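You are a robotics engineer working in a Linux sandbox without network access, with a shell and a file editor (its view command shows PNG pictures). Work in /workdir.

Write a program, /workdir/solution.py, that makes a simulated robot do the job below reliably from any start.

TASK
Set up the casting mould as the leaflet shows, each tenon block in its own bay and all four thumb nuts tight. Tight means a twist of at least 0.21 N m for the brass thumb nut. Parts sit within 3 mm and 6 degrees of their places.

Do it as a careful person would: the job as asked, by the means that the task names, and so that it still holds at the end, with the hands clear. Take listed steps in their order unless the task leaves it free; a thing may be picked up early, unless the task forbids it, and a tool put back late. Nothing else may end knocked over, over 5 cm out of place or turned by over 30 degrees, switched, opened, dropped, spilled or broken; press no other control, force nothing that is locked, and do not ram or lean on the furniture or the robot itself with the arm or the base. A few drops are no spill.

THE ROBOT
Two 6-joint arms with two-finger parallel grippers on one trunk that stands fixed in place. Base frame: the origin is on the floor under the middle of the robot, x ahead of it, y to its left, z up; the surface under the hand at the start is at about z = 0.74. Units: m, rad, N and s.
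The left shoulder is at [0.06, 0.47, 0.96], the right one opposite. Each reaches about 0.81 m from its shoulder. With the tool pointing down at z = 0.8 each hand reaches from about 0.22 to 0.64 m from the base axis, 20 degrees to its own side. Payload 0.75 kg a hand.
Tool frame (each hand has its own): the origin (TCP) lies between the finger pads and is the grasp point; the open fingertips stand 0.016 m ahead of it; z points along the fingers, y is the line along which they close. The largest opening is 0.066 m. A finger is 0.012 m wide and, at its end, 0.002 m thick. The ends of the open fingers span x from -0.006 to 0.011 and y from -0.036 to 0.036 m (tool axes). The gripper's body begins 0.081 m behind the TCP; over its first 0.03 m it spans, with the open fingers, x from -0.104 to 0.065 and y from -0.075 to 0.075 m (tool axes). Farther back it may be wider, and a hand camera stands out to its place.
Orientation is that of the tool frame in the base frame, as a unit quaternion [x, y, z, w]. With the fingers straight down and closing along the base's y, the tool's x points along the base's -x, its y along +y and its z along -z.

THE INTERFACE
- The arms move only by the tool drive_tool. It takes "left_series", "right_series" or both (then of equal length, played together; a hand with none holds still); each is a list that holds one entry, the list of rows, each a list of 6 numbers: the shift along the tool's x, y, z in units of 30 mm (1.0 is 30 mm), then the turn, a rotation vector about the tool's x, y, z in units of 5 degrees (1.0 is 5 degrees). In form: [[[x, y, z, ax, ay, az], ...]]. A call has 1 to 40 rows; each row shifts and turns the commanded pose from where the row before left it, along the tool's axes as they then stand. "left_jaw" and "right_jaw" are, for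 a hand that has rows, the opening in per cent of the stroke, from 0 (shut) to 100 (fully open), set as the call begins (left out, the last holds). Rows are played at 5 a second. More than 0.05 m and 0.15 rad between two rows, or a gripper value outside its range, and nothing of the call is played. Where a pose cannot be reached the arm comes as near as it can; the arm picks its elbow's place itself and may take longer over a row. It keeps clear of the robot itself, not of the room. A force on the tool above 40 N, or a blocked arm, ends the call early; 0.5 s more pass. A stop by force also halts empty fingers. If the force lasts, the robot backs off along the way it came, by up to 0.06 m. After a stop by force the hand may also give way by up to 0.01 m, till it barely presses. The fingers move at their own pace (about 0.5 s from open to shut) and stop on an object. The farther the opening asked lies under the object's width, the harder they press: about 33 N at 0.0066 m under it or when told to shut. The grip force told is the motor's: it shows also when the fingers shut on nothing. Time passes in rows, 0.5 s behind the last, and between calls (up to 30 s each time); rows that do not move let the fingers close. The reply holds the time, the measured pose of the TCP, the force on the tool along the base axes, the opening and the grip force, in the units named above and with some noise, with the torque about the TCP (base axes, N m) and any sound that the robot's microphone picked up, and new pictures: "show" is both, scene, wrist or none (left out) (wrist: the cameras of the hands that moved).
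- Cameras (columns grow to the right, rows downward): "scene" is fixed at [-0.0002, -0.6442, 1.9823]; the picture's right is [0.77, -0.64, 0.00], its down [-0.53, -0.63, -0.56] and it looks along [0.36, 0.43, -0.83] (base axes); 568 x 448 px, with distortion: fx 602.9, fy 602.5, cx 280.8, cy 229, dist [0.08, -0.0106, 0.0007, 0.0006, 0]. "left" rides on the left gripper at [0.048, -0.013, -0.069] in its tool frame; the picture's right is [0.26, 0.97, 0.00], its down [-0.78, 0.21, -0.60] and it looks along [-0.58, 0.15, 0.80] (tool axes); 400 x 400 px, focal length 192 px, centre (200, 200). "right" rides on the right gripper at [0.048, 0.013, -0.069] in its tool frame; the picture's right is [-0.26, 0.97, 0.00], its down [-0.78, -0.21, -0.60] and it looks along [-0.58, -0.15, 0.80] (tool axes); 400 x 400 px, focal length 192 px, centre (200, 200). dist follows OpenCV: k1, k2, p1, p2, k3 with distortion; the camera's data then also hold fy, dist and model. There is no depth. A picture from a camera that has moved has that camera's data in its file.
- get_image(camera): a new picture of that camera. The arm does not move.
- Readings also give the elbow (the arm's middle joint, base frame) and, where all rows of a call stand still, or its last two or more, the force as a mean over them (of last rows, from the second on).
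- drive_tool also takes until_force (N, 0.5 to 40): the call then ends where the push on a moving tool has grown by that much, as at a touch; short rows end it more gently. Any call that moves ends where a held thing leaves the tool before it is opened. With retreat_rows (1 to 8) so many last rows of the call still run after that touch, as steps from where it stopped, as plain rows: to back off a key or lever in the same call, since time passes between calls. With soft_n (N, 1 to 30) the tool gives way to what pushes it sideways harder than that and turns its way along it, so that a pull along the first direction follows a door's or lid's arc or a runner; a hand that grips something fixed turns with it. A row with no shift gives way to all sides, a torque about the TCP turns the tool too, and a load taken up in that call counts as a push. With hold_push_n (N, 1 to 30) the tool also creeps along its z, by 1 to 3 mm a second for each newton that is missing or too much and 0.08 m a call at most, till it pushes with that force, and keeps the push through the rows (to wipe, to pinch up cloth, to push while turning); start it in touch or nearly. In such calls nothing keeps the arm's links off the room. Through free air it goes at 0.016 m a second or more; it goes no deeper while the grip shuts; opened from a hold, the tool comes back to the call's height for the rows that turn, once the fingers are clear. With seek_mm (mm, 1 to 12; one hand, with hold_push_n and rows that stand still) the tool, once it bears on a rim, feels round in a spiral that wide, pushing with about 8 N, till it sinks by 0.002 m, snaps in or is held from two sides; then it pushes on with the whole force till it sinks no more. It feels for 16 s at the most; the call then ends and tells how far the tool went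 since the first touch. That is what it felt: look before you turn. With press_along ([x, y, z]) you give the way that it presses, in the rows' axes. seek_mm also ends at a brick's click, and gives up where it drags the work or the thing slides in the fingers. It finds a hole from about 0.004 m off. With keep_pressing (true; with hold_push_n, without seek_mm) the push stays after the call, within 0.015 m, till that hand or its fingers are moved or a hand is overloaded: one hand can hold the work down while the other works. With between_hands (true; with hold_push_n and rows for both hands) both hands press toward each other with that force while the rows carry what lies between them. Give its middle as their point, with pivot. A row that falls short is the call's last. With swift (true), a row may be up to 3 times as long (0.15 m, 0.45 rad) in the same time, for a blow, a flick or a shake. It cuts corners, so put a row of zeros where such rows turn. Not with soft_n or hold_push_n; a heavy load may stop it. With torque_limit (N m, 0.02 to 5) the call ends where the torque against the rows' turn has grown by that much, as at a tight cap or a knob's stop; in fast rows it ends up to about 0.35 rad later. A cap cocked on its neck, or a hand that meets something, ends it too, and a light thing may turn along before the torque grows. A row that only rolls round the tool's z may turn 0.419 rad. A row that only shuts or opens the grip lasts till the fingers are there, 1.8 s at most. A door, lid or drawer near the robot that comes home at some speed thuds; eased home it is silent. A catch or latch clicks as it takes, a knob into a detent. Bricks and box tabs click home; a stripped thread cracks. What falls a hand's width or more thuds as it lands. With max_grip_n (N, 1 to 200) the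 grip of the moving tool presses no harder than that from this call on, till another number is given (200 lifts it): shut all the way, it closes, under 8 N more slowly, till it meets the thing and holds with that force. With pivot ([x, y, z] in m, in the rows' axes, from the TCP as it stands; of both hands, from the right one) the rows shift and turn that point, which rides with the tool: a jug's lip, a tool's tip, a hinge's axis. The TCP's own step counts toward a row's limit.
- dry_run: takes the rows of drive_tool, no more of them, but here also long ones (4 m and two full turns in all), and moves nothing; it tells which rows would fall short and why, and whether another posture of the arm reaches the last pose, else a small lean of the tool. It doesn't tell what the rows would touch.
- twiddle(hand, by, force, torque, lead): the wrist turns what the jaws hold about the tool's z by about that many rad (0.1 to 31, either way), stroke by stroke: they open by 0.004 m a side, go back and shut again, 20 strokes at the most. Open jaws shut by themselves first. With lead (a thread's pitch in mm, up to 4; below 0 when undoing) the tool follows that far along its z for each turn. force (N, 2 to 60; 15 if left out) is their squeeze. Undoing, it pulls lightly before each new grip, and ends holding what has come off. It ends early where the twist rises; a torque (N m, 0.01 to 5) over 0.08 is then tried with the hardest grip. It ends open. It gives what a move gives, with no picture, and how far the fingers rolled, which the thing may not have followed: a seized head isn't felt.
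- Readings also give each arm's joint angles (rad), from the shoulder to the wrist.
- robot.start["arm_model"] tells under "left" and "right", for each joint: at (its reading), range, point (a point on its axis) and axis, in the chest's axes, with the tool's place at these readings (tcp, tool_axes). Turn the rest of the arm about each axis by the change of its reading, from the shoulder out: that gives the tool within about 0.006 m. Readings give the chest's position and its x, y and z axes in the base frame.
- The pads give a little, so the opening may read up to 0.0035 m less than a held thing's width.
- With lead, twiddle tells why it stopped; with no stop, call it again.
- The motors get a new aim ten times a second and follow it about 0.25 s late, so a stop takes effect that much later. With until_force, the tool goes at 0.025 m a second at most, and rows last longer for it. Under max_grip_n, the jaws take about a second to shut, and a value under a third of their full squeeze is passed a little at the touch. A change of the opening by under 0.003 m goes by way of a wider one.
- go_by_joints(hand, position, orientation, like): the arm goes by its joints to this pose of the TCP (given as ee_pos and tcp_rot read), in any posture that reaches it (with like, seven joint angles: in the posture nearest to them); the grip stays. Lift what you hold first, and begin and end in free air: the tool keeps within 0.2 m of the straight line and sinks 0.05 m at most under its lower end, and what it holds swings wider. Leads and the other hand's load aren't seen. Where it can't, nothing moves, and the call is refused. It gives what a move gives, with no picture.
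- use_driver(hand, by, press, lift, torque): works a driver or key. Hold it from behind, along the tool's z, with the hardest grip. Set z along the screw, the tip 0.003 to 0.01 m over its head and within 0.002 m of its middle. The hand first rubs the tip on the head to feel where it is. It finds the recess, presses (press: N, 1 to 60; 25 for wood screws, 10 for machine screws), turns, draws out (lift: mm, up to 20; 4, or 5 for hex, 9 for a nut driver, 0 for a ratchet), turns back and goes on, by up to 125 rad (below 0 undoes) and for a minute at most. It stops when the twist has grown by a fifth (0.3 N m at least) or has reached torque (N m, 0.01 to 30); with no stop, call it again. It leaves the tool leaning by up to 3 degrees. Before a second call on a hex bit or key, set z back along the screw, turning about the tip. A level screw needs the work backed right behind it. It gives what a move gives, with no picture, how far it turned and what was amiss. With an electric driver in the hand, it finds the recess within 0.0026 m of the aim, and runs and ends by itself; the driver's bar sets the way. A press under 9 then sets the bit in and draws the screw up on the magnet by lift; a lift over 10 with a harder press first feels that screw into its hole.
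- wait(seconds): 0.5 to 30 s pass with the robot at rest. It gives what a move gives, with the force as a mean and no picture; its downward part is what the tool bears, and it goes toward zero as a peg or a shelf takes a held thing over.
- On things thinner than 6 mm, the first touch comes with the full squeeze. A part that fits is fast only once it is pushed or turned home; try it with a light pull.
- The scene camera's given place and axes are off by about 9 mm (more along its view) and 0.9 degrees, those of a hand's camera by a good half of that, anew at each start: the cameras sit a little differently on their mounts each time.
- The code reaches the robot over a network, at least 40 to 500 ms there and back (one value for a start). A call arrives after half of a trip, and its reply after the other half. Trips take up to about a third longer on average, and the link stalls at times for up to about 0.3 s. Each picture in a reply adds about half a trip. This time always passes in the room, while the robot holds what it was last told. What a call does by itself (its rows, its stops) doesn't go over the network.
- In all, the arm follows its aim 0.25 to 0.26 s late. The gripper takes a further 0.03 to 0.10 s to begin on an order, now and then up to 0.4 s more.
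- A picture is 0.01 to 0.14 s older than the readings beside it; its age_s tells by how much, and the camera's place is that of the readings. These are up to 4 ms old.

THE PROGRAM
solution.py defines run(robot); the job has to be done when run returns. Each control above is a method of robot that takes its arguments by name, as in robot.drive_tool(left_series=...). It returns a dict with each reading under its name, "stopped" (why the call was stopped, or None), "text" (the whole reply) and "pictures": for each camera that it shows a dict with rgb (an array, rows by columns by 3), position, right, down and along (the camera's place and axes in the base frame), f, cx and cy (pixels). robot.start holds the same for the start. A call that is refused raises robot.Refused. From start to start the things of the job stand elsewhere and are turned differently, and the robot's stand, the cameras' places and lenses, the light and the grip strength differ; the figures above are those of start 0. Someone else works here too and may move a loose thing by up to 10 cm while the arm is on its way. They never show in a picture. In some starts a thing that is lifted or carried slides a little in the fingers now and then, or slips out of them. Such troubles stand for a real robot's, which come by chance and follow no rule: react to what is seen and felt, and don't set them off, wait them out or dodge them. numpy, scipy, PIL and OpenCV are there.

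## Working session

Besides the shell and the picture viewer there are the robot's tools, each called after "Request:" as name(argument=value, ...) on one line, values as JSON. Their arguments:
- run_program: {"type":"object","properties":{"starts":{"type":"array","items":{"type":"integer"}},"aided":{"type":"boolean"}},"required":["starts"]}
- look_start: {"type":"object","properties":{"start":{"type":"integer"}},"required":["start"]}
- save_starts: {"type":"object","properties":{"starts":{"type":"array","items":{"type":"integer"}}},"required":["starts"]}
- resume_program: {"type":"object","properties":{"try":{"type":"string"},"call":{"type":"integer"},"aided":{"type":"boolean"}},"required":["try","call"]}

Start 0 reads:
time: 0.0
left_ee_pos: [0.27, 0.1028, 1.058]
left_tcp_rot: [0.002, 1.0, 0.006, -0.004]
left_wrist_force: [-0.3, 1.1, -0.9]
left_torque: [-0.01, 0.06, 0.0]
left_grip_width: 0.066
left_grip_force: 0.0
left_joint angles: [1.051, 0.23, 0.0, 1.274, 0.002, 1.651, 1.047]
left_elbow: [0.1247, 0.3584, 1.238]
right_ee_pos: [0.3006, -0.186, 1.0836]
right_tcp_rot: [-0.001, 1.0, -0.006, -0.004]
right_wrist_force: [-0.1, -0.7, -0.3]
right_torque: [0.03, -0.02, 0.0]
right_grip_width: 0.066
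right_grip_force: 0.0
right_joint angles: [0.867, 0.058, 0.0, 1.422, 0.0, 1.677, 0.866]
right_elbow: [0.109, -0.416, 1.2576]
chest position: [0.0001, -0.0, 0.9599]
chest axes: [[1.0, -0.0002, 0.0], [0.0002, 1.0, 0.0], [0.0, 0.0, 1.0]]
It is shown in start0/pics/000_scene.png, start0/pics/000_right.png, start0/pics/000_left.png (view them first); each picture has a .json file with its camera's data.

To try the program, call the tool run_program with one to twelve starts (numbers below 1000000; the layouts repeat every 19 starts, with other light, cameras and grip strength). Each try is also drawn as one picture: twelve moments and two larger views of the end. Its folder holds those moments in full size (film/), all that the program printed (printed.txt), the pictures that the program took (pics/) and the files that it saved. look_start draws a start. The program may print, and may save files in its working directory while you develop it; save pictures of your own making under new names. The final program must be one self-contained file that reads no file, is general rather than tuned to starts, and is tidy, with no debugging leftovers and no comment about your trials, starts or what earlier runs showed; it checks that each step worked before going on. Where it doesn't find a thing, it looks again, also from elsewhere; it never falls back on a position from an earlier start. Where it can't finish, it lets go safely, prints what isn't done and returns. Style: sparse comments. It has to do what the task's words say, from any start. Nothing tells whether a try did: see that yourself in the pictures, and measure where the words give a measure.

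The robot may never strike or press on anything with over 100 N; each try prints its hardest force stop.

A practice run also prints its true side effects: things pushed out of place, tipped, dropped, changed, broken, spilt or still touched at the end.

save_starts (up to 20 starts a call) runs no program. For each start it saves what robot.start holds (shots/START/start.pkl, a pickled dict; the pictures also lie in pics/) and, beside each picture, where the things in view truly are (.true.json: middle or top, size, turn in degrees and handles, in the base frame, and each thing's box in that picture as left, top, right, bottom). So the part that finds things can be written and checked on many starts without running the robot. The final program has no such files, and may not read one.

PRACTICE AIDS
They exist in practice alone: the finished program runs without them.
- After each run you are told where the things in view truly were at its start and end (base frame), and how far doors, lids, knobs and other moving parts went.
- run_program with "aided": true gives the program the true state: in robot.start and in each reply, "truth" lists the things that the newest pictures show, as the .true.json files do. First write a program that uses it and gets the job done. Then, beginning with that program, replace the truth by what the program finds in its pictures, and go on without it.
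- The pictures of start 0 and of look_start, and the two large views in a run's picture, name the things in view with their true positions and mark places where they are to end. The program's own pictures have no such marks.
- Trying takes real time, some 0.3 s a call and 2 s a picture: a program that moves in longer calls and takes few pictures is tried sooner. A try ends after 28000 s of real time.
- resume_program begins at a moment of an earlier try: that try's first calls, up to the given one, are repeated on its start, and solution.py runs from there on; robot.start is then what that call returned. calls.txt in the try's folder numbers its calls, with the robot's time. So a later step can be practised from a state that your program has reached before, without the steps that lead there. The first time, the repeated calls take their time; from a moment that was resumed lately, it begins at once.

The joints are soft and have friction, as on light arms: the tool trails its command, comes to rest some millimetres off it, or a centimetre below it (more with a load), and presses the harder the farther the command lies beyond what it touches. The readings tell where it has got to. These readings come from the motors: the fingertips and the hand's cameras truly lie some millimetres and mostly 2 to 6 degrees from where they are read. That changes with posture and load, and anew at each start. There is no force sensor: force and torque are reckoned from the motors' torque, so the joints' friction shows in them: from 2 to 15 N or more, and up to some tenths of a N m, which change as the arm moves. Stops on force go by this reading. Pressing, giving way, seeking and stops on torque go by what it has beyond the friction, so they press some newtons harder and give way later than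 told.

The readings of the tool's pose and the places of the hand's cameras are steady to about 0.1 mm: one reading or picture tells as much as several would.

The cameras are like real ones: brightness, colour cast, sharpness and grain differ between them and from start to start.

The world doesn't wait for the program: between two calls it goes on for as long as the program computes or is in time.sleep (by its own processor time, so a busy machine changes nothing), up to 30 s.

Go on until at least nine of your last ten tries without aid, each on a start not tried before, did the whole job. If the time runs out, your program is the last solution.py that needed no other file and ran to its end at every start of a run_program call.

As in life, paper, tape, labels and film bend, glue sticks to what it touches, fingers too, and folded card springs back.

```bash
cd /workdir; ls -laR . | head -50; cat start0/pics/*.json; nproc; free -g; python3 -V; pip list 2>/dev/null
```

```text
.:
total 16
drwxr-xr-x  4 agent agent 4096 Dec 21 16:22 .
drwxr-xr-x 22 root  root  4096 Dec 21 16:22 ..
drwxr-xr-x  2 agent agent 4096 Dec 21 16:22 pics
drwxr-xr-x  3 agent agent 4096 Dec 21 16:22 start0

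./pics:
total 8
drwxr-xr-x 2 agent agent 4096 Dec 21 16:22 .
drwxr-xr-x 4 agent agent 4096 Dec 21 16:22 ..

./start0:
total 12
drwxr-xr-x 3 agent agent 4096 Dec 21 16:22 .
drwxr-xr-x 4 agent agent 4096 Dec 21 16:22 ..
drwxr-xr-x 2 agent agent 4096 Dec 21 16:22 pics

./start0/pics:
total 764
drwxr-xr-x 2 agent agent   4096 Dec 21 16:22 .
drwxr-xr-x 3 agent agent   4096 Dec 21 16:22 ..
-rw-r--r-- 1 agent agent    198 Jan  1  1970 000_left.json
-rw-r--r-- 1 agent agent 203434 Jan  1  1970 000_left.png
-rw-r--r-- 1 agent agent    199 Jan  1  1970 000_right.json
-rw-r--r-- 1 agent agent 208839 Jan  1  1970 000_right.png
-rw-r--r-- 1 agent agent    276 Jan  1  1970 000_scene.json
-rw-r--r-- 1 agent agent 348153 Jan  1  1970 000_scene.png
{"position": [0.2243, 0.0891, 1.1276], "right": [-0.2529, 0.9674, 0.0138], "down": [0.7814, 0.1958, 0.5925], "along": [0.5705, 0.1606, -0.8054], "f": 191.6, "cx": 200.0, "cy": 200.0, "age_s": 0.044}{"position": [0.2537, -0.1723, 1.1532], "right": [0.2543, 0.967, -0.0156], "down": [0.7815, -0.196, 0.5923], "along": [0.5698, -0.1628, -0.8056], "f": 191.6, "cx": 200.0, "cy": 200.0, "age_s": 0.026}{"position": [-0.0002, -0.6442, 1.9823], "right": [0.7678, -0.6406, 0.0], "down": [-0.5298, -0.6349, -0.5623], "along": [0.3602, 0.4318, -0.8269], "f": 602.9, "cx": 280.8, "cy": 229.0, "fy": 602.5, "dist": [0.08, -0.0106, 0.0007, 0.0006, 0], "model": "radial", "age_s": 0.029}2
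               total        used        free      shared  buff/cache   available
Mem:               3           0           3           0           0           3
Swap:              0           0           0
Python 3.13.15
```

View /workdir/start0/pics/000_scene.png

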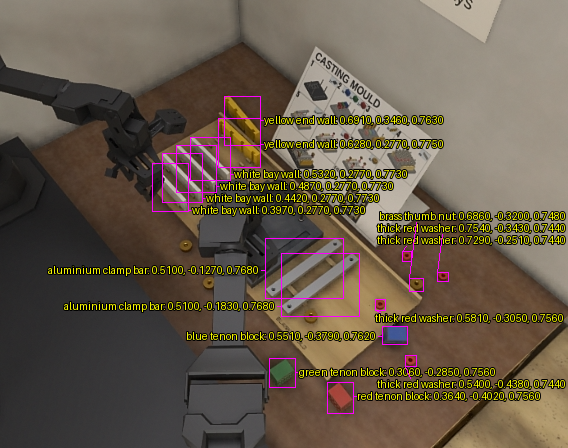

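View /workdir/start0/pics/000_right.png

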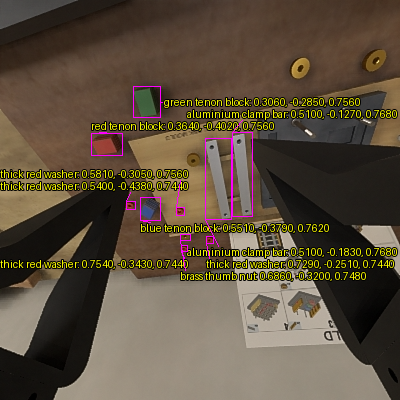

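View /workdir/start0/pics/000_left.png

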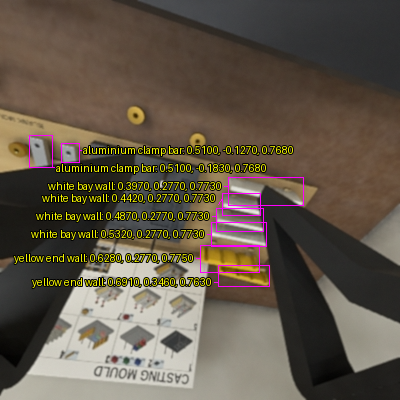

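Request:
save_starts(starts=[0,1,2,3,4,5,6,7,8,9,10,11,12,13,14,15,16,17,18])

```text
shots/0: start.pkl, pics/000_scene.true.json, pics/000_right.true.json, pics/000_left.true.json
shots/1: start.pkl, pics/000_scene.true.json, pics/000_right.true.json, pics/000_left.true.json
shots/2: start.pkl, pics/000_scene.true.json, pics/000_right.true.json, pics/000_left.true.json
shots/3: start.pkl, pics/000_scene.true.json, pics/000_right.true.json, pics/000_left.true.json
shots/4: start.pkl, pics/000_scene.true.json, pics/000_right.true.json, pics/000_left.true.json
shots/5: start.pkl, pics/000_scene.true.json, pics/000_right.true.json, pics/000_left.true.json
shots/6: start.pkl, pics/000_scene.true.json, pics/000_right.true.json, pics/000_left.true.json
shots/7: start.pkl, pics/000_scene.true.json, pics/000_right.true.json, pics/000_left.true.json
shots/8: start.pkl, pics/000_scene.true.json, pics/000_right.true.json, pics/000_left.true.json
shots/9: start.pkl, pics/000_scene.true.json, pics/000_right.true.json, pics/000_left.true.json
shots/10: start.pkl, pics/000_scene.true.json, pics/000_right.true.json, pics/000_left.true.json
shots/11: start.pkl, pics/000_scene.true.json, pics/000_right.true.json, pics/000_left.true.json
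shots/12: start.pkl, pics/000_scene.true.json, pics/000_right.true.json, pics/000_left.true.json
shots/13: start.pkl, pics/000_scene.true.json, pics/000_right.true.json, pics/000_left.true.json
shots/14: start.pkl, pics/000_scene.true.json, pics/000_right.true.json, pics/000_left.true.json
shots/15: start.pkl, pics/000_scene.true.json, pics/000_right.true.json, pics/000_left.true.json
shots/16: start.pkl, pics/000_scene.true.json, pics/000_right.true.json, pics/000_left.true.json
shots/17: start.pkl, pics/000_scene.true.json, pics/000_right.true.json, pics/000_left.true.json
shots/18: start.pkl, pics/000_scene.true.json, pics/000_right.true.json, pics/000_left.true.json
```

Request:
look_start(start=1)

```text
time: 0.0
left_ee_pos: [0.3374, 0.1015, 1.0191]
left_tcp_rot: [0.003, 1.0, 0.006, -0.005]
left_wrist_force: [-0.3, 0.7, -0.5]
left_torque: [0.02, -0.04, 0.01]
left_grip_width: 0.066
left_grip_force: 0.0
left_joint angles: [0.925, 0.372, 0.0, 1.196, 0.002, 1.592, 0.92]
left_elbow: [0.1586, 0.3369, 1.2195]
right_ee_pos: [0.3196, -0.15, 1.0288]
right_tcp_rot: [-0.002, 1.0, -0.006, -0.005]
right_wrist_force: [-0.6, 0.0, -0.9]
right_torque: [0.01, -0.02, 0.01]
right_grip_width: 0.0658
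right_grip_force: 0.0
right_joint angles: [0.89, 0.192, 0.0, 1.426, 0.0, 1.539, 0.885]
right_elbow: [0.1313, -0.3818, 1.243]
chest position: [0.0, 0.0001, 0.9602]
chest axes: [[1.0, -0.0002, 0.0], [0.0002, 1.0, 0.0], [0.0, 0.0, 1.0]]
pictures: runs/002_start1/pics/000_scene.png, runs/002_start1/pics/000_right.png, runs/002_start1/pics/000_left.png
```

```bash
cd /workdir; cat shots/0/pics/000_scene.true.json; echo; ls -R shots/0 runs; python3 -c "
import pickle
s=pickle.load(open('shots/0/start.pkl','rb'))
for k,v in s.items():
    if k=='pictures':
        for c,p in v.items(): print(c,{a:(b if a!='rgb' else b.shape) for a,b in p.items()})
    else: print(k,repr(v))
"; python3 -c "
import numpy,scipy,cv2,PIL;print(numpy.__version__,scipy.__version__,cv2.__version__,PIL.__version__)
import matplotlib"; which gcc g++ cc
```

```text
{"time_s": 0.0, "things": [{"name": "red tenon block", "centre": [0.364, -0.402, 0.756], "size": [0.045, 0.032, 0.032], "yaw": -94.0, "tilt": 0, "foot_top_z": [0.74, 0.772], "box": [327, 382, 353, 413]}, {"name": "green tenon block", "centre": [0.306, -0.285, 0.756], "size": [0.045, 0.032, 0.032], "yaw": -5.0, "tilt": 0, "foot_top_z": [0.74, 0.772], "box": [269, 358, 295, 387]}, {"name": "blue tenon block", "centre": [0.551, -0.379, 0.762], "size": [0.045, 0.032, 0.032], "yaw": -38.0, "tilt": 17, "foot_top_z": [0.74, 0.785], "box": [382, 326, 407, 344]}, {"name": "yellow end wall", "centre": [0.691, 0.346, 0.763], "size": [0.166, 0.016, 0.046], "yaw": -97.0, "tilt": 0, "foot_top_z": [0.74, 0.786], "box": [224, 96, 260, 145]}, {"name": "yellow end wall", "centre": [0.628, 0.277, 0.775], "size": [0.166, 0.016, 0.046], "yaw": -90.0, "tilt": 0, "foot_top_z": [0.752, 0.798], "box": [218, 118, 260, 167]}, {"name": "white bay wall", "centre": [0.397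, 0.277, 0.773], "size": [0.161, 0.01, 0.042], "yaw": -90.0, "tilt": 0, "foot_top_z": [0.752, 0.794], "box": [152, 163, 188, 211]}, {"name": "white bay wall", "centre": [0.442, 0.277, 0.773], "size": [0.161, 0.01, 0.042], "yaw": -90.0, "tilt": 0, "foot_top_z": [0.752, 0.794], "box": [162, 153, 202, 202]}, {"name": "white bay wall", "centre": [0.487, 0.277, 0.773], "size": [0.161, 0.01, 0.042], "yaw": -90.0, "tilt": 0, "foot_top_z": [0.752, 0.794], "box": [176, 145, 216, 192]}, {"name": "white bay wall", "centre": [0.532, 0.277, 0.773], "size": [0.161, 0.01, 0.042], "yaw": -90.0, "tilt": 0, "foot_top_z": [0.752, 0.794], "box": [190, 137, 230, 180]}, {"name": "aluminium clamp bar", "centre": [0.51, -0.127, 0.768], "size": [0.024, 0.22, 0.012], "yaw": -90.0, "tilt": 0, "foot_top_z": [0.762, 0.774], "box": [265, 238, 343, 298]}, {"name": "aluminium clamp bar", "centre": [0.51, -0.183, 0.768], "size": [0.024, 0.22, 0.012], "yaw": -90.0, "tilt": 0, "foot_top_z": [0.762, 0.774], "box": [281, 253, 359, 316]}, {"name": "thick red washer", "centre": [0.54, -0.438, 0.744], "size": [0.022, 0.022, 0.009], "yaw": -108.0, "tilt": 0, "foot_top_z": [0.74, 0.749], "box": [405, 355, 416, 366]}, {"name": "thick red washer", "centre": [0.581, -0.305, 0.756], "size": [0.022, 0.022, 0.009], "yaw": -110.0, "tilt": 0, "foot_top_z": [0.752, 0.761], "box": [375, 299, 385, 310]}, {"name": "thick red washer", "centre": [0.729, -0.251, 0.744], "size": [0.022, 0.022, 0.009], "yaw": -62.0, "tilt": 0, "foot_top_z": [0.74, 0.749], "box": [402, 251, 411, 261]}, {"name": "thick red washer", "centre": [0.754, -0.343, 0.744], "size": [0.022, 0.022, 0.009], "yaw": -60.0, "tilt": 0, "foot_top_z": [0.74, 0.749], "box": [437, 272, 448, 281]}, {"name": "brass thumb nut", "centre": [0.686, -0.32, 0.748], "size": [0.03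, 0.03, 0.016], "yaw": -171.0, "tilt": 0, "foot_top_z": [0.74, 0.756], "box": [409, 278, 423, 291]}]}
runs:
002_start1

runs/002_start1:
pics

runs/002_start1/pics:
000_left.json
000_left.png
000_right.json
000_right.png
000_scene.json
000_scene.png

shots/0:
pics
start.pkl

shots/0/pics:
000_left.json
000_left.png
000_left.true.json
000_right.json
000_right.png
000_right.true.json
000_scene.json
000_scene.png
000_scene.true.json
stopped None
text 'time: 0.0\nleft_ee_pos: [0.27, 0.1028, 1.058]\nleft_tcp_rot: [0.002, 1.0, 0.006, -0.004]\nleft_wrist_force: [-0.3, 1.1, -0.9]\nleft_torque: [-0.01, 0.06, 0.0]\nleft_grip_width: 0.066\nleft_grip_force: 0.0\nleft_joint angles: [1.051, 0.23, 0.0, 1.274, 0.002, 1.651, 1.047]\nleft_elbow: [0.1247, 0.3584, 1.238]\nright_ee_pos: [0.3006, -0.186, 1.0836]\nright_tcp_rot: [-0.001, 1.0, -0.006, -0.004]\nright_wrist_force: [-0.1, -0.7, -0.3]\nright_torque: [0.03, -0.02, 0.0]\nright_grip_width: 0.066\nright_grip_force: 0.0\nright_joint angles: [0.867, 0.058, 0.0, 1.422, 0.0, 1.677, 0.866]\nright_elbow: [0.109, -0.416, 1.2576]\nchest position: [0.0001, -0.0, 0.9599]\nchest axes: [[1.0, -0.0002, 0.0], [0.0002, 1.0, 0.0], [0.0, 0.0, 1.0]]'
time 0.0
left_ee_pos [0.27, 0.1028, 1.058]
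left_tcp_rot [0.002, 1.0, 0.006, -0.004]
left_wrist_force [-0.3, 1.1, -0.9]
left_torque [-0.01, 0.06, 0.0]
left_grip_width 0.066
left_grip_force 0.0
left_joint angles [1.051, 0.23, 0.0, 1.274, 0.002, 1.651, 1.047]
left_elbow [0.1247, 0.3584, 1.238]
right_ee_pos [0.3006, -0.186, 1.0836]
right_tcp_rot [-0.001, 1.0, -0.006, -0.004]
right_wrist_force [-0.1, -0.7, -0.3]
right_torque [0.03, -0.02, 0.0]
right_grip_width 0.066
right_grip_force 0.0
right_joint angles [0.867, 0.058, 0.0, 1.422, 0.0, 1.677, 0.866]
right_elbow [0.109, -0.416, 1.2576]
chest position [0.0001, -0.0, 0.9599]
chest axes [[1.0, -0.0002, 0.0], [0.0002, 1.0, 0.0], [0.0, 0.0, 1.0]]
scene {'position': array([-2.0000e-04, -6.4420e-01,  1.9823e+00]), 'right': array([ 0.7678, -0.6406,  0.    ]), 'down': array([-0.5298, -0.6349, -0.5623]), 'along': array([ 0.3602,  0.4318, -0.8269]), 'f': 602.9, 'cx': 280.8, 'cy': 229.0, 'fy': 602.5, 'dist': array([ 0.08  , -0.0106,  0.0007,  0.0006,  0.    ]), 'model': 'radial', 'age_s': 0.029, 'rgb': (448, 568, 3)}
right {'position': array([ 0.2537, -0.1723,  1.1532]), 'right': array([ 0.2543,  0.967 , -0.0156]), 'down': array([ 0.7815, -0.196 ,  0.5923]), 'along': array([ 0.5698, -0.1628, -0.8056]), 'f': 191.6, 'cx': 200.0, 'cy': 200.0, 'age_s': 0.026, 'rgb': (400, 400, 3)}
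left {'position': array([0.2243, 0.0891, 1.1276]), 'right': array([-0.2529,  0.9674,  0.0138]), 'down': array([0.7814, 0.1958, 0.5925]), 'along': array([ 0.5705,  0.1606, -0.8054]), 'f': 191.6, 'cx': 200.0, 'cy': 200.0, 'age_s': 0.044, 'rgb': (400, 400, 3)}
arm_model {'left': {'at': [1.05086, 0.23126, 0.0, 1.27479, 0.0014, 1.65143, 1.04755], 'range': [[-3.05433, 3.05433], [-1.81514, 1.22173], [0.0, 0.0], [0.03491, 3.10669], [-3.05433, 3.05433], [-1.8326, 2.19911], [-3.05433, 3.05433]], 'point': [[0.06, 0.47, -0.0481], [0.06, 0.47, 0.0], [0.06, 0.47, 0.0], [0.123, 0.36, 0.2784], [0.2221, 0.1868, 0.2913], [0.2717, 0.1002, 0.2978], [0.2707, 0.1016, 0.1931]], 'axis': [[0.0, 0.0, -1.0], [0.8678, 0.4968, 0.0], [0.0, 0.0, 0.0], [0.8678, 0.4968, 0.0], [-0.4958, 0.866, -0.0648], [0.8679, 0.4967, -0.0014], [0.0091, -0.0129, 0.9999]], 'slides': [False, False, False, False, False, False, False], 'tcp': [0.27, 0.1028, 0.0981], 'tool_axes': [[-1.0, 0.0026, 0.0083], [0.0027, 0.9999, 0.0129], [-0.0083, 0.0129, -0.9999]]}, 'right': {'at': [0.86778, 0.0576, 0.0, 1.42279, -0.0007, 1.67709, 0.86499], 'range': [[-3.05433, 3.05433], [-1.81514, 1.22173], [0.0, 0.0], [0.03491, 3.10669], [-3.05433, 3.05433], [-1.8326, 2.19911], [-3.05433, 3.05433]], 'point': [[0.06, -0.47, -0.048], [0.06, -0.47, 0.0], [0.06, -0.47, 0.0], [0.1096, -0.4115, 0.2961], [0.2384, -0.2595, 0.3142], [0.3027, -0.1835, 0.3232], [0.3017, -0.1849, 0.2185]], 'axis': [[0.0, 0.0, 1.0], [-0.7629, 0.6465, 0.0], [0.0, 0.0, 0.0], [-0.7629, 0.6465, 0.0], [0.6438, 0.7598, 0.0904], [-0.7629, 0.6465, -0.0007], [-0.0097, -0.0125, -0.9999]], 'slides': [False, False, False, False, False, False, False], 'tcp': [0.3009, -0.186, 0.1235], 'tool_axes': [[-1.0, -0.002, 0.0089], [-0.0021, 0.9999, -0.0125], [-0.0089, -0.0125, -0.9999]]}}
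2.3.5 1.16.1 4.12.0 12.3.0Traceback (most recent call last):
  File "<string>", line 3, in <module>
    import matplotlib
ModuleNotFoundError: No module named 'matplotlib'
which: no gcc in (/usr/local/sbin:/usr/local/bin:/usr/sbin:/usr/bin:/sbin:/bin)
which: no g++ in (/usr/local/sbin:/usr/local/bin:/usr/sbin:/usr/bin:/sbin:/bin)
which: no cc in (/usr/local/sbin:/usr/local/bin:/usr/sbin:/usr/bin:/sbin:/bin)
```

View /workdir/runs/002_start1/pics/000_scene.png

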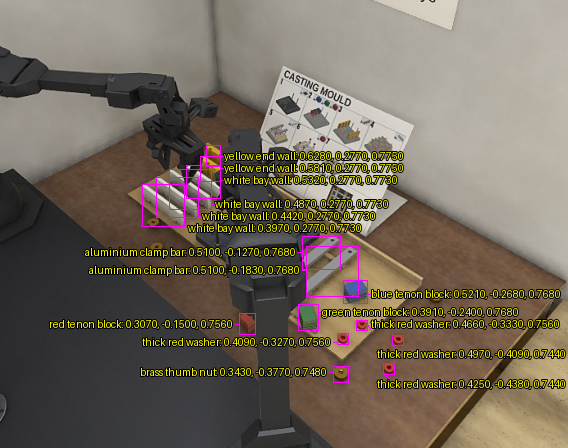

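```bash
cd /workdir; mkdir -p tmp; cat > mont.py <<'E'
import sys,cv2,numpy as np
def mont(ims,cols,scale=1):
    ims=[cv2.resize(i,None,fx=scale,fy=scale,interpolation=cv2.INTER_CUBIC if scale>1 else cv2.INTER_AREA) for i in ims]
    h=max(i.shape[0] for i in ims);w=max(i.shape[1] for i in ims)
    rows=(len(ims)+cols-1)//cols
    o=np.zeros((rows*h,cols*w,3),np.uint8)
    for k,i in enumerate(ims):
        o[k//cols*h:k//cols*h+i.shape[0],k%cols*w:k%cols*w+i.shape[1]]=i
    return o
if __name__=='__main__':
    out,cols,scale=sys.argv[1],int(sys.argv[2]),float(sys.argv[3])
    ims=[]
    for f in sys.argv[4:]:
        i=cv2.imread(f); cv2.putText(i,f.split('/')[-1][:-4],(3,12),0,0.4,(0,255,255),1); ims.append(i)
    cv2.imwrite(out,mont(ims,cols,scale))
E
python3 -c "
import pickle,cv2
from mont import mont
ims=[]
for k in range(19):
    s=pickle.load(open(f'shots/{k}/start.pkl','rb'))
    i=s['pictures']['scene']['rgb'][:,:,::-1].copy(); cv2.putText(i,str(k),(3,20),0,0.7,(0,255,255),2); ims.append(i)
cv2.imwrite('tmp/a.png',mont(ims[:9],3));cv2.imwrite('tmp/b.png',mont(ims[9:18],3))
"
```

```text
(no output)
```

View /workdir/tmp/a.png

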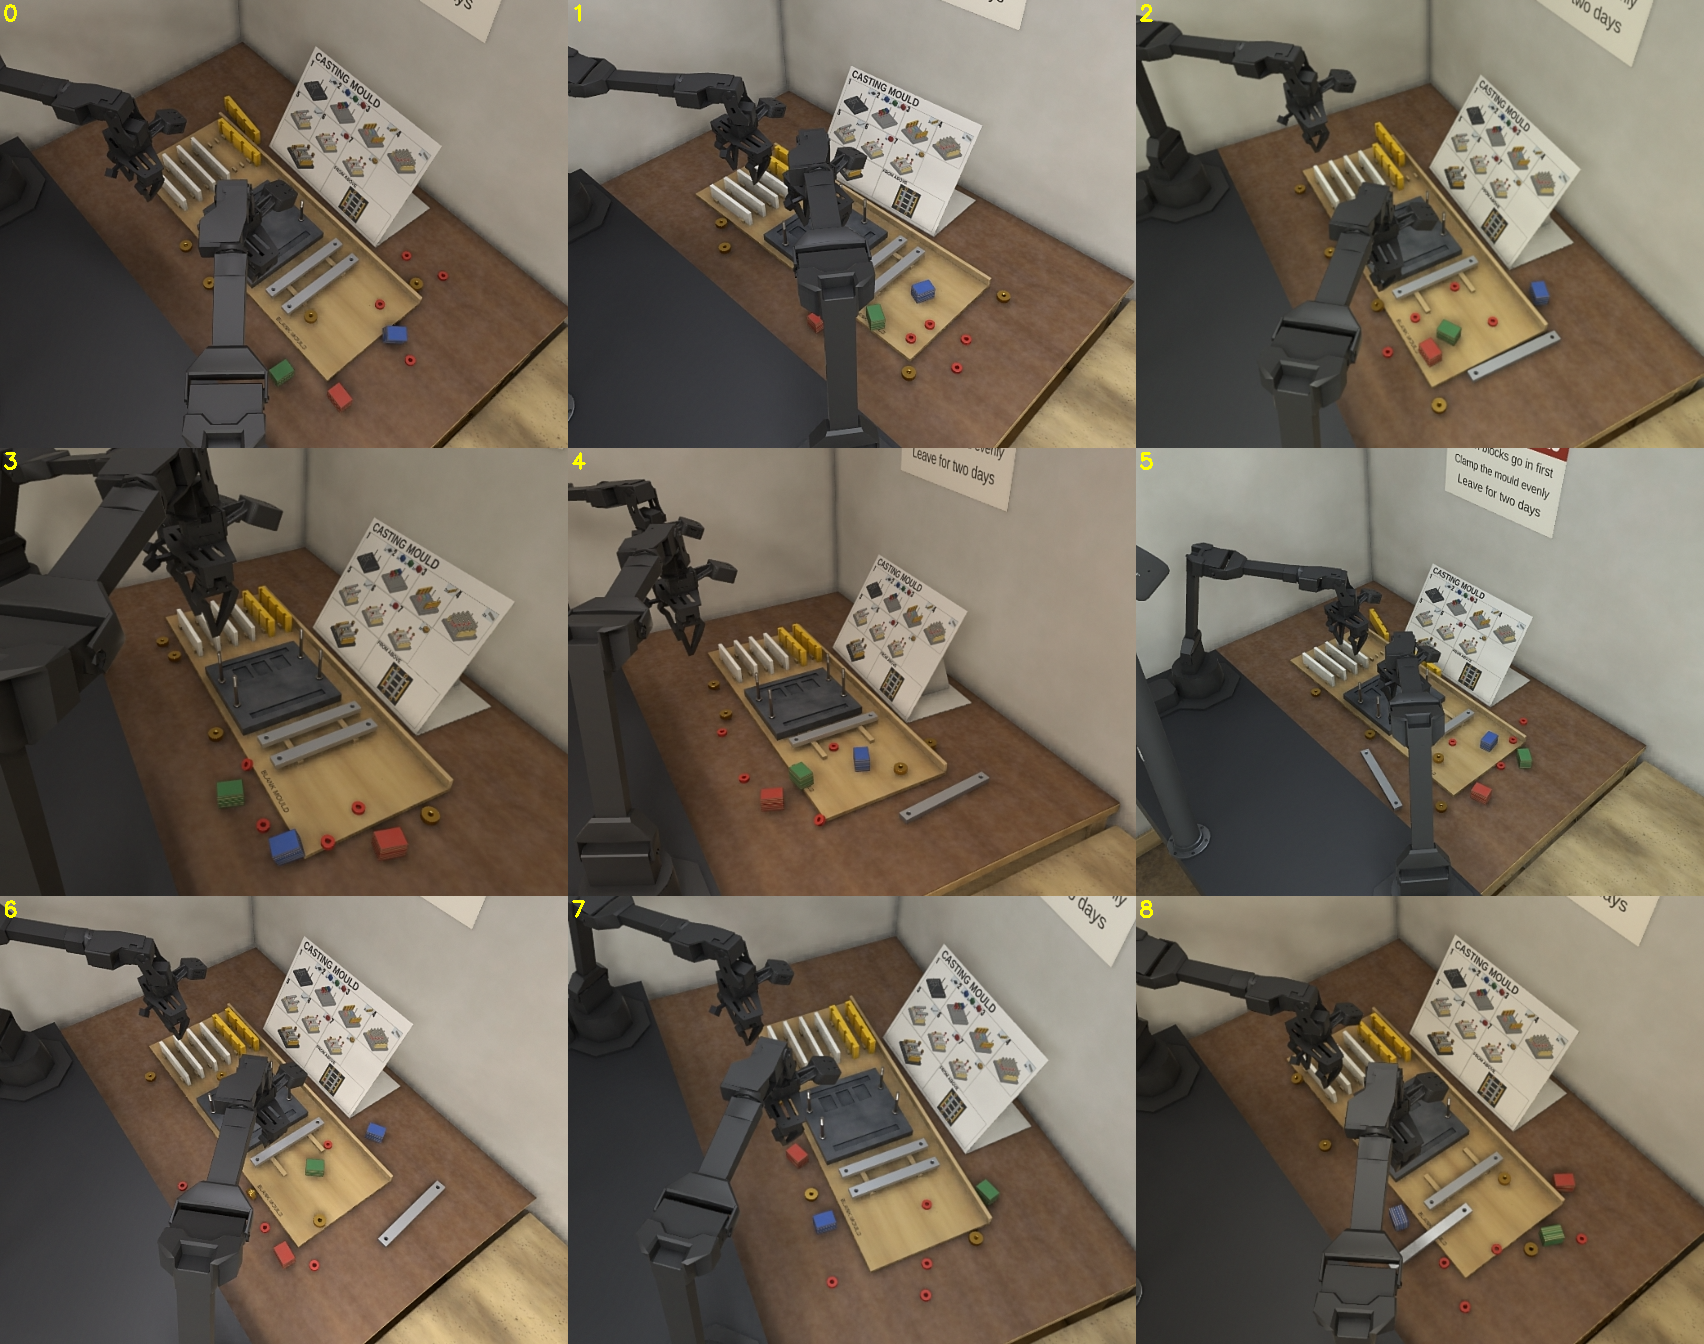

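View /workdir/tmp/b.png

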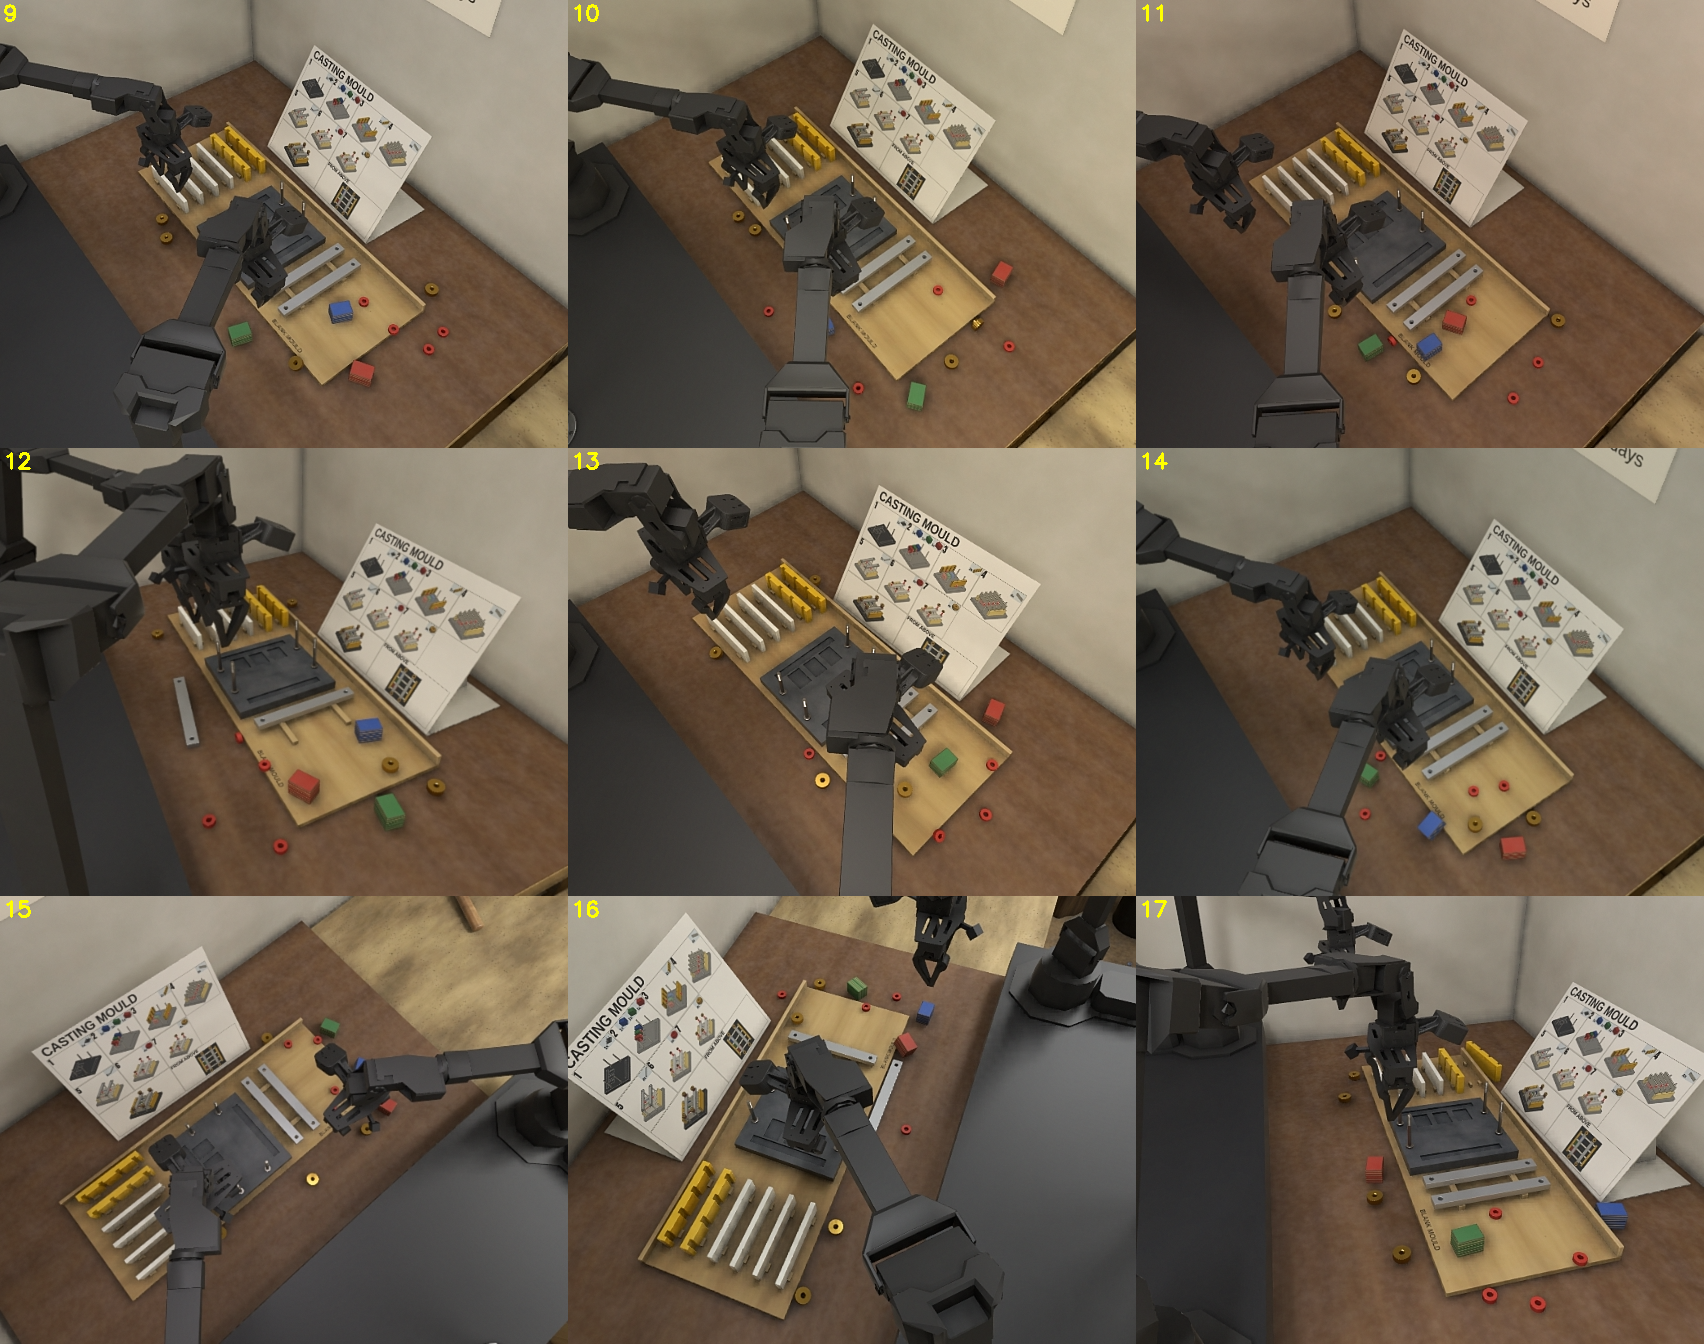

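```bash
cd /workdir; python3 -c "
import json,pickle
for k in range(19):
    seen={}
    for c in ['scene','left','right']:
        for t in json.load(open(f'shots/{k}/pics/000_{c}.true.json'))['things']:
            seen[(t['name'],tuple(t['centre']))]=t
    s=pickle.load(open(f'shots/{k}/start.pkl','rb'))
    print('==',k,s['pictures']['scene']['position'],s['pictures']['scene']['f'],s['pictures']['scene']['rgb'].shape,s['pictures']['left']['f'],s['pictures']['right']['f'],s['chest position'])
    o={}
    for (n,c),t in sorted(seen.items()):
        o.setdefault(n,[]).append('(%d %d %d y%d%s)'%(c[0]*1000+.5,round(c[1]*1000),c[2]*1000+.5,t['yaw'],' T%d'%t['tilt'] if t['tilt'] else ''))
    print('  ','; '.join(n.split()[0]+' '+n.split()[-1]+' '+' '.join(v) for n,v in o.items()))
"
```

```text
== 0 [-2.0000e-04 -6.4420e-01  1.9823e+00] 602.9 (448, 568, 3) 191.6 191.6 [0.0001, -0.0, 0.9599]
   aluminium bar (510 -183 768 y-90) (510 -127 768 y-90); blue block (551 -379 762 y-38 T17); brass nut (686 -320 748 y-171); green block (306 -285 756 y-5); red block (364 -402 756 y-94); thick washer (540 -438 744 y-108) (581 -305 756 y-110) (729 -251 744 y-62) (754 -343 744 y-60); white wall (397 277 773 y-90) (442 277 773 y-90) (487 277 773 y-90) (532 277 773 y-90); yellow wall (628 277 775 y-90) (691 346 763 y-97)
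== 1 [-0.2436 -0.7584  1.8197] 602.9 (448, 568, 3) 191.6 191.6 [0.0, 0.0001, 0.9602]
   aluminium bar (510 -183 768 y-90) (510 -127 768 y-90); blue block (521 -268 768 y-22); brass nut (343 -377 748 y-104); green block (391 -240 768 y58); red block (307 -150 756 y-5); thick washer (409 -327 756 y-58) (425 -438 744 y-112) (466 -333 756 y65) (497 -409 744 y18); white wall (397 277 773 y-90) (442 277 773 y-90) (487 277 773 y-90) (532 277 773 y-90); yellow wall (581 277 775 y-90) (628 277 775 y-90)
== 2 [ 0.0898 -0.7364  1.8333] 569.5 (448, 568, 3) 191.6 191.6 [0.0, -0.0001, 0.96]
   aluminium bar (510 -27 768 y-90) (562 -277 746 y88); blue block (701 -173 756 y-110); brass nut (359 -24 751 y128 T23); green block (460 -172 768 y-60); red block (401 -195 768 y93); thick washer (327 -140 744 y8) (417 -97 756 y-11) (539 -65 756 y-102) (564 -188 756 y-40); white wall (397 377 773 y-90) (442 377 773 y-90) (487 377 773 y-90) (532 377 773 y-90); yellow wall (581 377 775 y-90) (629 462 775 y-91)
== 3 [ 0.1645 -0.704   1.4534] 482.2 (448, 568, 3) 191.6 191.6 [0.0001, -0.0002, 0.96]
   aluminium bar (510 -183 768 y-90) (510 -127 768 y-90); blue block (349 -338 762 y165 T18); brass nut (338 -55 748 y172); green block (310 -202 756 y-18); red block (497 -400 756 y165); thick washer (337 -277 744 y-117) (363 -153 751 y21 T48) (412 -356 756 y-108) (490 -325 756 y-70); white wall (397 277 773 y-90) (442 277 773 y-90) (487 277 773 y-90) (532 277 773 y-90); yellow wall (581 277 775 y-90) (628 277 775 y-90)
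== 4 [ 0.0511 -1.1453  1.5992] 602.9 (448, 568, 3) 191.6 191.6 [0.0, 0.0001, 0.9599]
   aluminium bar (560 -127 768 y-90) (665 -415 746 y-85); blue block (561 -252 768 y-113); brass nut (734 -262 748 y-41); green block (425 -238 768 y-82); red block (350 -262 756 y158); thick washer (326 -162 744 y98) (337 18 744 y109) (411 -355 750 y-130 T40) (534 -173 756 y-130); white wall (447 277 773 y-90) (492 277 773 y-90) (537 277 773 y-90) (582 277 773 y-90); yellow wall (631 277 775 y-90) (678 277 775 y-90)
== 5 [-0.3911 -0.9148  1.9747] 602.9 (448, 568, 3) 191.6 191.6 [0.0001, -0.0001, 0.9599]
   aluminium bar (268 -85 746 y164) (510 -83 768 y-90); blue block (569 -199 768 y-168); brass nut (320 -263 748 y-111); green block (602 -299 756 y-129); red block (424 -304 756 y106); thick washer (498 -126 756 y-110) (542 -269 744 y-44) (632 -234 756 y160) (724 -197 744 y-12); white wall (397 377 773 y-90) (442 377 773 y-90) (487 377 773 y-90) (532 377 773 y-90); yellow wall (673 186 763 y-93) (702 443 763 y69)
== 6 [ 0.1626 -0.5392  1.7364] 433.7 (448, 568, 3) 191.6 191.6 [-0.0, -0.0001, 0.96]
   aluminium bar (510 -77 768 y-90) (641 -398 746 y96); blue block (718 -184 756 y-59); brass nut (445 -291 760 y128); green block (519 -177 768 y-40); red block (333 -305 756 y84); thick washer (229 -18 744 y-112) (335 -225 744 y11) (376 -360 744 y57) (592 -140 756 y-159); white wall (397 327 773 y-90) (442 327 773 y-90) (487 327 773 y-90) (532 327 773 y-90); yellow wall (581 327 775 y-90) (628 327 775 y-90)
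== 7 [ 0.1656 -0.7754  1.9563] 598.2 (448, 568, 3) 191.6 191.6 [0.0, -0.0001, 0.96]
   aluminium bar (560 -183 768 y-90) (560 -127 768 y-90); blue block (373 -219 756 y-4); brass nut (372 -142 748 y172); green block (738 -293 756 y-76); red block (378 -36 756 y110); thick washer (338 -346 744 y-175) (504 -446 744 y161) (537 -387 744 y57 T180) (599 -268 756 y48); white wall (447 277 773 y-90) (492 277 773 y-90) (537 277 773 y-90) (582 277 773 y-90); yellow wall (631 277 775 y-90) (678 277 775 y-90)
== 8 [ 0.0381 -0.6397  1.9668] 582.5 (448, 568, 3) 191.6 191.6 [0.0001, 0.0, 0.9599]
   aluminium bar (365 -242 758 y-91 T6) (510 -183 768 y-90); blue block (336 -163 756 y73 T90); brass nut (524 -395 748 y117); green block (581 -399 756 y-26 T90); red block (695 -321 756 y145); thick washer (331 -403 744 y-161) (355 -304 744 y-109) (463 -351 756 y115) (633 -442 744 y-23); white wall (397 277 773 y-90) (442 277 773 y-90) (487 277 773 y-90) (532 277 773 y-90); yellow wall (581 277 775 y-90) (628 277 775 y-90)
== 9 [ 0.0364 -0.7355  1.8736] 602.9 (448, 568, 3) 191.6 191.6 [0.0, -0.0, 0.96]
   aluminium bar (560 -183 768 y-90) (560 -127 768 y-90); blue block (553 -260 768 y-25); brass nut (760 -331 748 y38); green block (354 -167 756 y-18); red block (498 -389 756 y122); thick washer (616 -266 756 y-166) (619 -355 756 y3) (650 -429 744 y-178) (704 -418 744 y-29); white wall (447 277 773 y-90) (492 277 773 y-90) (537 277 773 y-90) (582 277 773 y-90); yellow wall (631 277 775 y-90) (678 277 775 y-90)
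== 10 [ 0.0515 -0.5905  1.9526] 590.7 (448, 568, 3) 191.6 191.6 [-0.0, -0.0001, 0.96]
   aluminium bar (510 -133 768 y-90) (510 -77 768 y-90); blue block (319 -120 756 y165); brass nut (588 -323 755 y-179 T90); green block (378 -359 756 y37); red block (719 -271 756 y-163); thick washer (251 -7 744 y161) (298 -270 744 y107) (578 -211 756 y169) (608 -400 744 y-130); white wall (397 327 773 y-90) (442 327 773 y-90) (487 327 773 y-90) (532 327 773 y-90); yellow wall (581 327 775 y-90) (628 327 775 y-90)
== 11 [ 0.0934 -0.6341  1.9444] 602.9 (448, 568, 3) 191.6 191.6 [0.0, -0.0001, 0.9599]
   aluminium bar (560 -183 768 y-90) (560 -127 768 y-90); blue block (456 -249 768 y-7); brass nut (711 -383 748 y50); green block (366 -164 756 y-8); red block (534 -243 768 y-61); thick washer (411 -181 751 y90 T90) (515 -436 744 y92) (603 -225 756 y40) (610 -418 744 y44); white wall (447 277 773 y-90) (492 277 773 y-90) (537 277 773 y-90) (582 277 773 y-90); yellow wall (631 277 775 y-90) (678 277 775 y-90)
== 12 [ 0.1514 -0.7342  1.4163] 486.8 (448, 568, 3) 191.6 191.6 [0.0, -0.0002, 0.96]
   aluminium bar (295 55 746 y170) (510 -77 768 y-90); blue block (585 -191 768 y163); brass nut (572 -278 760 y19); green block (513 -355 756 y79); red block (409 -255 768 y119); thick washer (246 -230 744 y65) (329 -326 744 y-158) (361 -79 751 y-89 T90) (374 -172 756 y174); white wall (397 327 773 y-90) (442 327 773 y-90) (487 327 773 y-90) (532 327 773 y-90); yellow wall (581 327 775 y-90) (628 327 775 y-90)
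== 13 [ 0.1666 -0.361   1.6377] 442.5 (448, 568, 3) 191.6 191.6 [-0.0, 0.0, 0.96]
   aluminium bar (510 -133 768 y-90) (510 -77 768 y-90); blue block (318 -261 756 y-46); brass nut (338 -91 748 y36); green block (540 -230 768 y176); red block (713 -224 756 y-160); thick washer (356 -26 744 y-29) (432 -316 751 y36 T43) (530 -350 744 y48) (614 -297 756 y99); white wall (397 327 773 y-90) (442 327 773 y-90) (487 327 773 y-90) (532 327 773 y-90); yellow wall (581 327 775 y-90) (628 327 775 y-90)
== 14 [ 0.0897 -0.6866  1.8976] 599.2 (448, 568, 3) 191.6 191.6 [0.0001, -0.0001, 0.9599]
   aluminium bar (560 -183 768 y-90) (560 -127 768 y-90); blue block (400 -280 763 y-170 T20); brass nut (473 -327 760 y81); green block (353 -104 756 y-70); red block (506 -404 756 y-29); thick washer (306 -176 744 y87) (405 -78 744 y-88) (518 -265 756 y-106) (578 -291 756 y-145); white wall (447 277 773 y-90) (492 277 773 y-90) (537 277 773 y-90) (582 277 773 y-90); yellow wall (631 277 775 y-90) (678 277 775 y-90)
== 15 [0.2156 0.1958 1.8243] 440.8 (448, 568, 3) 191.6 191.6 [-0.0001, -0.0002, 0.96]
   aluminium bar (510 -83 768 y-90) (510 -27 768 y-90); blue block (446 -281 762 y124 T15); brass nut (680 -155 748 y-165); green block (590 -303 756 y-156); red block (331 -261 756 y15); thick washer (409 -149 756 y-40) (446 -190 756 y170) (584 -253 756 y-2) (627 -185 756 y145); white wall (397 377 773 y-90) (442 377 773 y-90) (487 377 773 y-90) (532 377 773 y-90); yellow wall (581 377 775 y-90) (628 377 775 y-90)
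== 16 [0.2305 0.4689 1.6688] 464.6 (448, 568, 3) 191.6 191.6 [-0.0001, 0.0002, 0.9601]
   aluminium bar (353 -105 746 y0) (510 -183 768 y-90); blue block (335 -376 756 y88); brass nut (627 -241 760 y-134); green block (525 -394 756 y-29 T90); red block (350 -256 763 y141 T16); thick washer (280 -46 744 y24) (422 -413 744 y53) (481 -341 756 y171) (704 -314 744 y-84); white wall (397 277 773 y-90) (442 277 773 y-90) (487 277 773 y-90) (532 277 773 y-90); yellow wall (581 277 775 y-90) (628 277 775 y-90)
== 17 [ 0.2597 -0.8231  1.3794] 501.0 (448, 568, 3) 191.6 191.6 [0.0, 0.0, 0.96]
   aluminium bar (560 -183 768 y-90) (560 -127 768 y-90); blue block (740 -277 756 y164); brass nut (374 -269 748 y93); green block (479 -282 768 y-176); red block (371 -52 756 y75); thick washer (483 -373 744 y-87) (545 -403 744 y-176) (552 -225 756 y-149) (641 -351 756 y87); white wall (447 277 773 y-90) (492 277 773 y-90) (537 277 773 y-90) (582 277 773 y-90); yellow wall (631 277 775 y-90) (739 328 763 y98)
== 18 [-0.032  -0.6382  1.9342] 602.9 (448, 568, 3) 191.6 191.6 [-0.0001, 0.0001, 0.9599]
   aluminium bar (393 -224 756 y97 T5) (560 -127 768 y-90); blue block (763 -323 756 y-167); brass nut (549 -254 760 y-179); green block (388 -377 756 y-48 T90); red block (375 -146 756 y126); thick washer (351 -285 744 y140) (585 -392 744 y97) (591 -350 756 y-5) (663 -234 756 y-116); white wall (447 277 773 y-90) (492 277 773 y-90) (537 277 773 y-90) (582 277 773 y-90); yellow wall (631 277 775 y-90) (678 277 775 y-90)
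```

```bash
cd /workdir; cat > lib0.py <<'E'
import numpy as np, cv2, pickle
from scipy.spatial.transform import Rotation as Rot
DOWN=np.diag([-1.,1,-1])
def Rz(a): return Rot.from_euler('z',a,degrees=True).as_matrix()
def Ry(a): return Rot.from_euler('y',a,degrees=True).as_matrix()
def Rx(a): return Rot.from_euler('x',a,degrees=True).as_matrix()
class Arm:
    def __init__(s,robot,name):
        s.r=robot;s.n=name;s.upd(robot.start);s.cp=s.p.copy();s.cR=s.R.copy()
    def upd(s,o):
        s.o=o;s.p=np.array(o[s.n+'_ee_pos']);s.R=Rot.from_quat(o[s.n+'_tcp_rot']).as_matrix()
    def rows(s,p,R,step=0.03,astep=0.12):
        p=np.array(p,float)
        rv=Rot.from_matrix(s.cR.T@R).as_rotvec();d=p-s.cp
        n=int(max(1,np.ceil(np.linalg.norm(d)/step),np.ceil(np.linalg.norm(rv)/astep)))
        out=[];Rc=s.cR
        for i in range(n):
            out.append(list(map(float,np.r_[Rc.T@d/n/0.03,np.degrees(rv/n)/5])))
            Rc=Rc@Rot.from_rotvec(rv/n).as_matrix()
        return out
    def move(s,p,R,jaw=None,step=0.03,**kw):
        rows=s.rows(p,R,step)
        if jaw is not None: kw[s.n+'_jaw']=jaw
        o=s.r.drive_tool(**{s.n+'_series':[rows]},**kw)
        s.cp=np.array(p,float);s.cR=R;s.upd(o)
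        print(s.n,'cmd',np.round(s.cp,4),'err mm',np.round((s.p-s.cp)*1000,1),'deg',np.round(np.degrees(Rot.from_matrix(s.R@R.T).as_rotvec()),2),'F',o[s.n+'_wrist_force'],o['stopped'],'t',o['time'])
        return o
E
cat > solution.py <<'E'
exec(open('/workdir/lib0.py').read())
def run(robot):
    L=Arm(robot,'left');R=Arm(robot,'right')
    log=[]
    R.move([0.35,-0.35,1.05],DOWN)
    for p,pit in [([0.45,0.05,0.95],0),([0.5,0.05,0.90],0),([0.60,0.05,0.92],-15),([0.62,0.13,0.95],-20),([0.62,0.03,0.95],-20),([0.62,-0.03,0.95],-20),([0.61,0.13,0.88],-20),([0.61,0.05,0.88],-20),([0.45,0.28,0.92],0),([0.55,0.28,0.88],0)]:
        o=L.move(p,Ry(pit)@DOWN,show='wrist');log.append(o)
    print(o['text'])
    o=L.move([0.3,0.4,1.05],DOWN,show='both');log.append(o)
    pickle.dump(log,open('log.pkl','wb'))
E
python3 - <<'E'
s=open('/workdir/solution.py').read().replace("exec(open('/workdir/lib0.py').read())",open('/workdir/lib0.py').read())
open('/workdir/solution.py','w').write(s)
E
```

```text
(no output)
```

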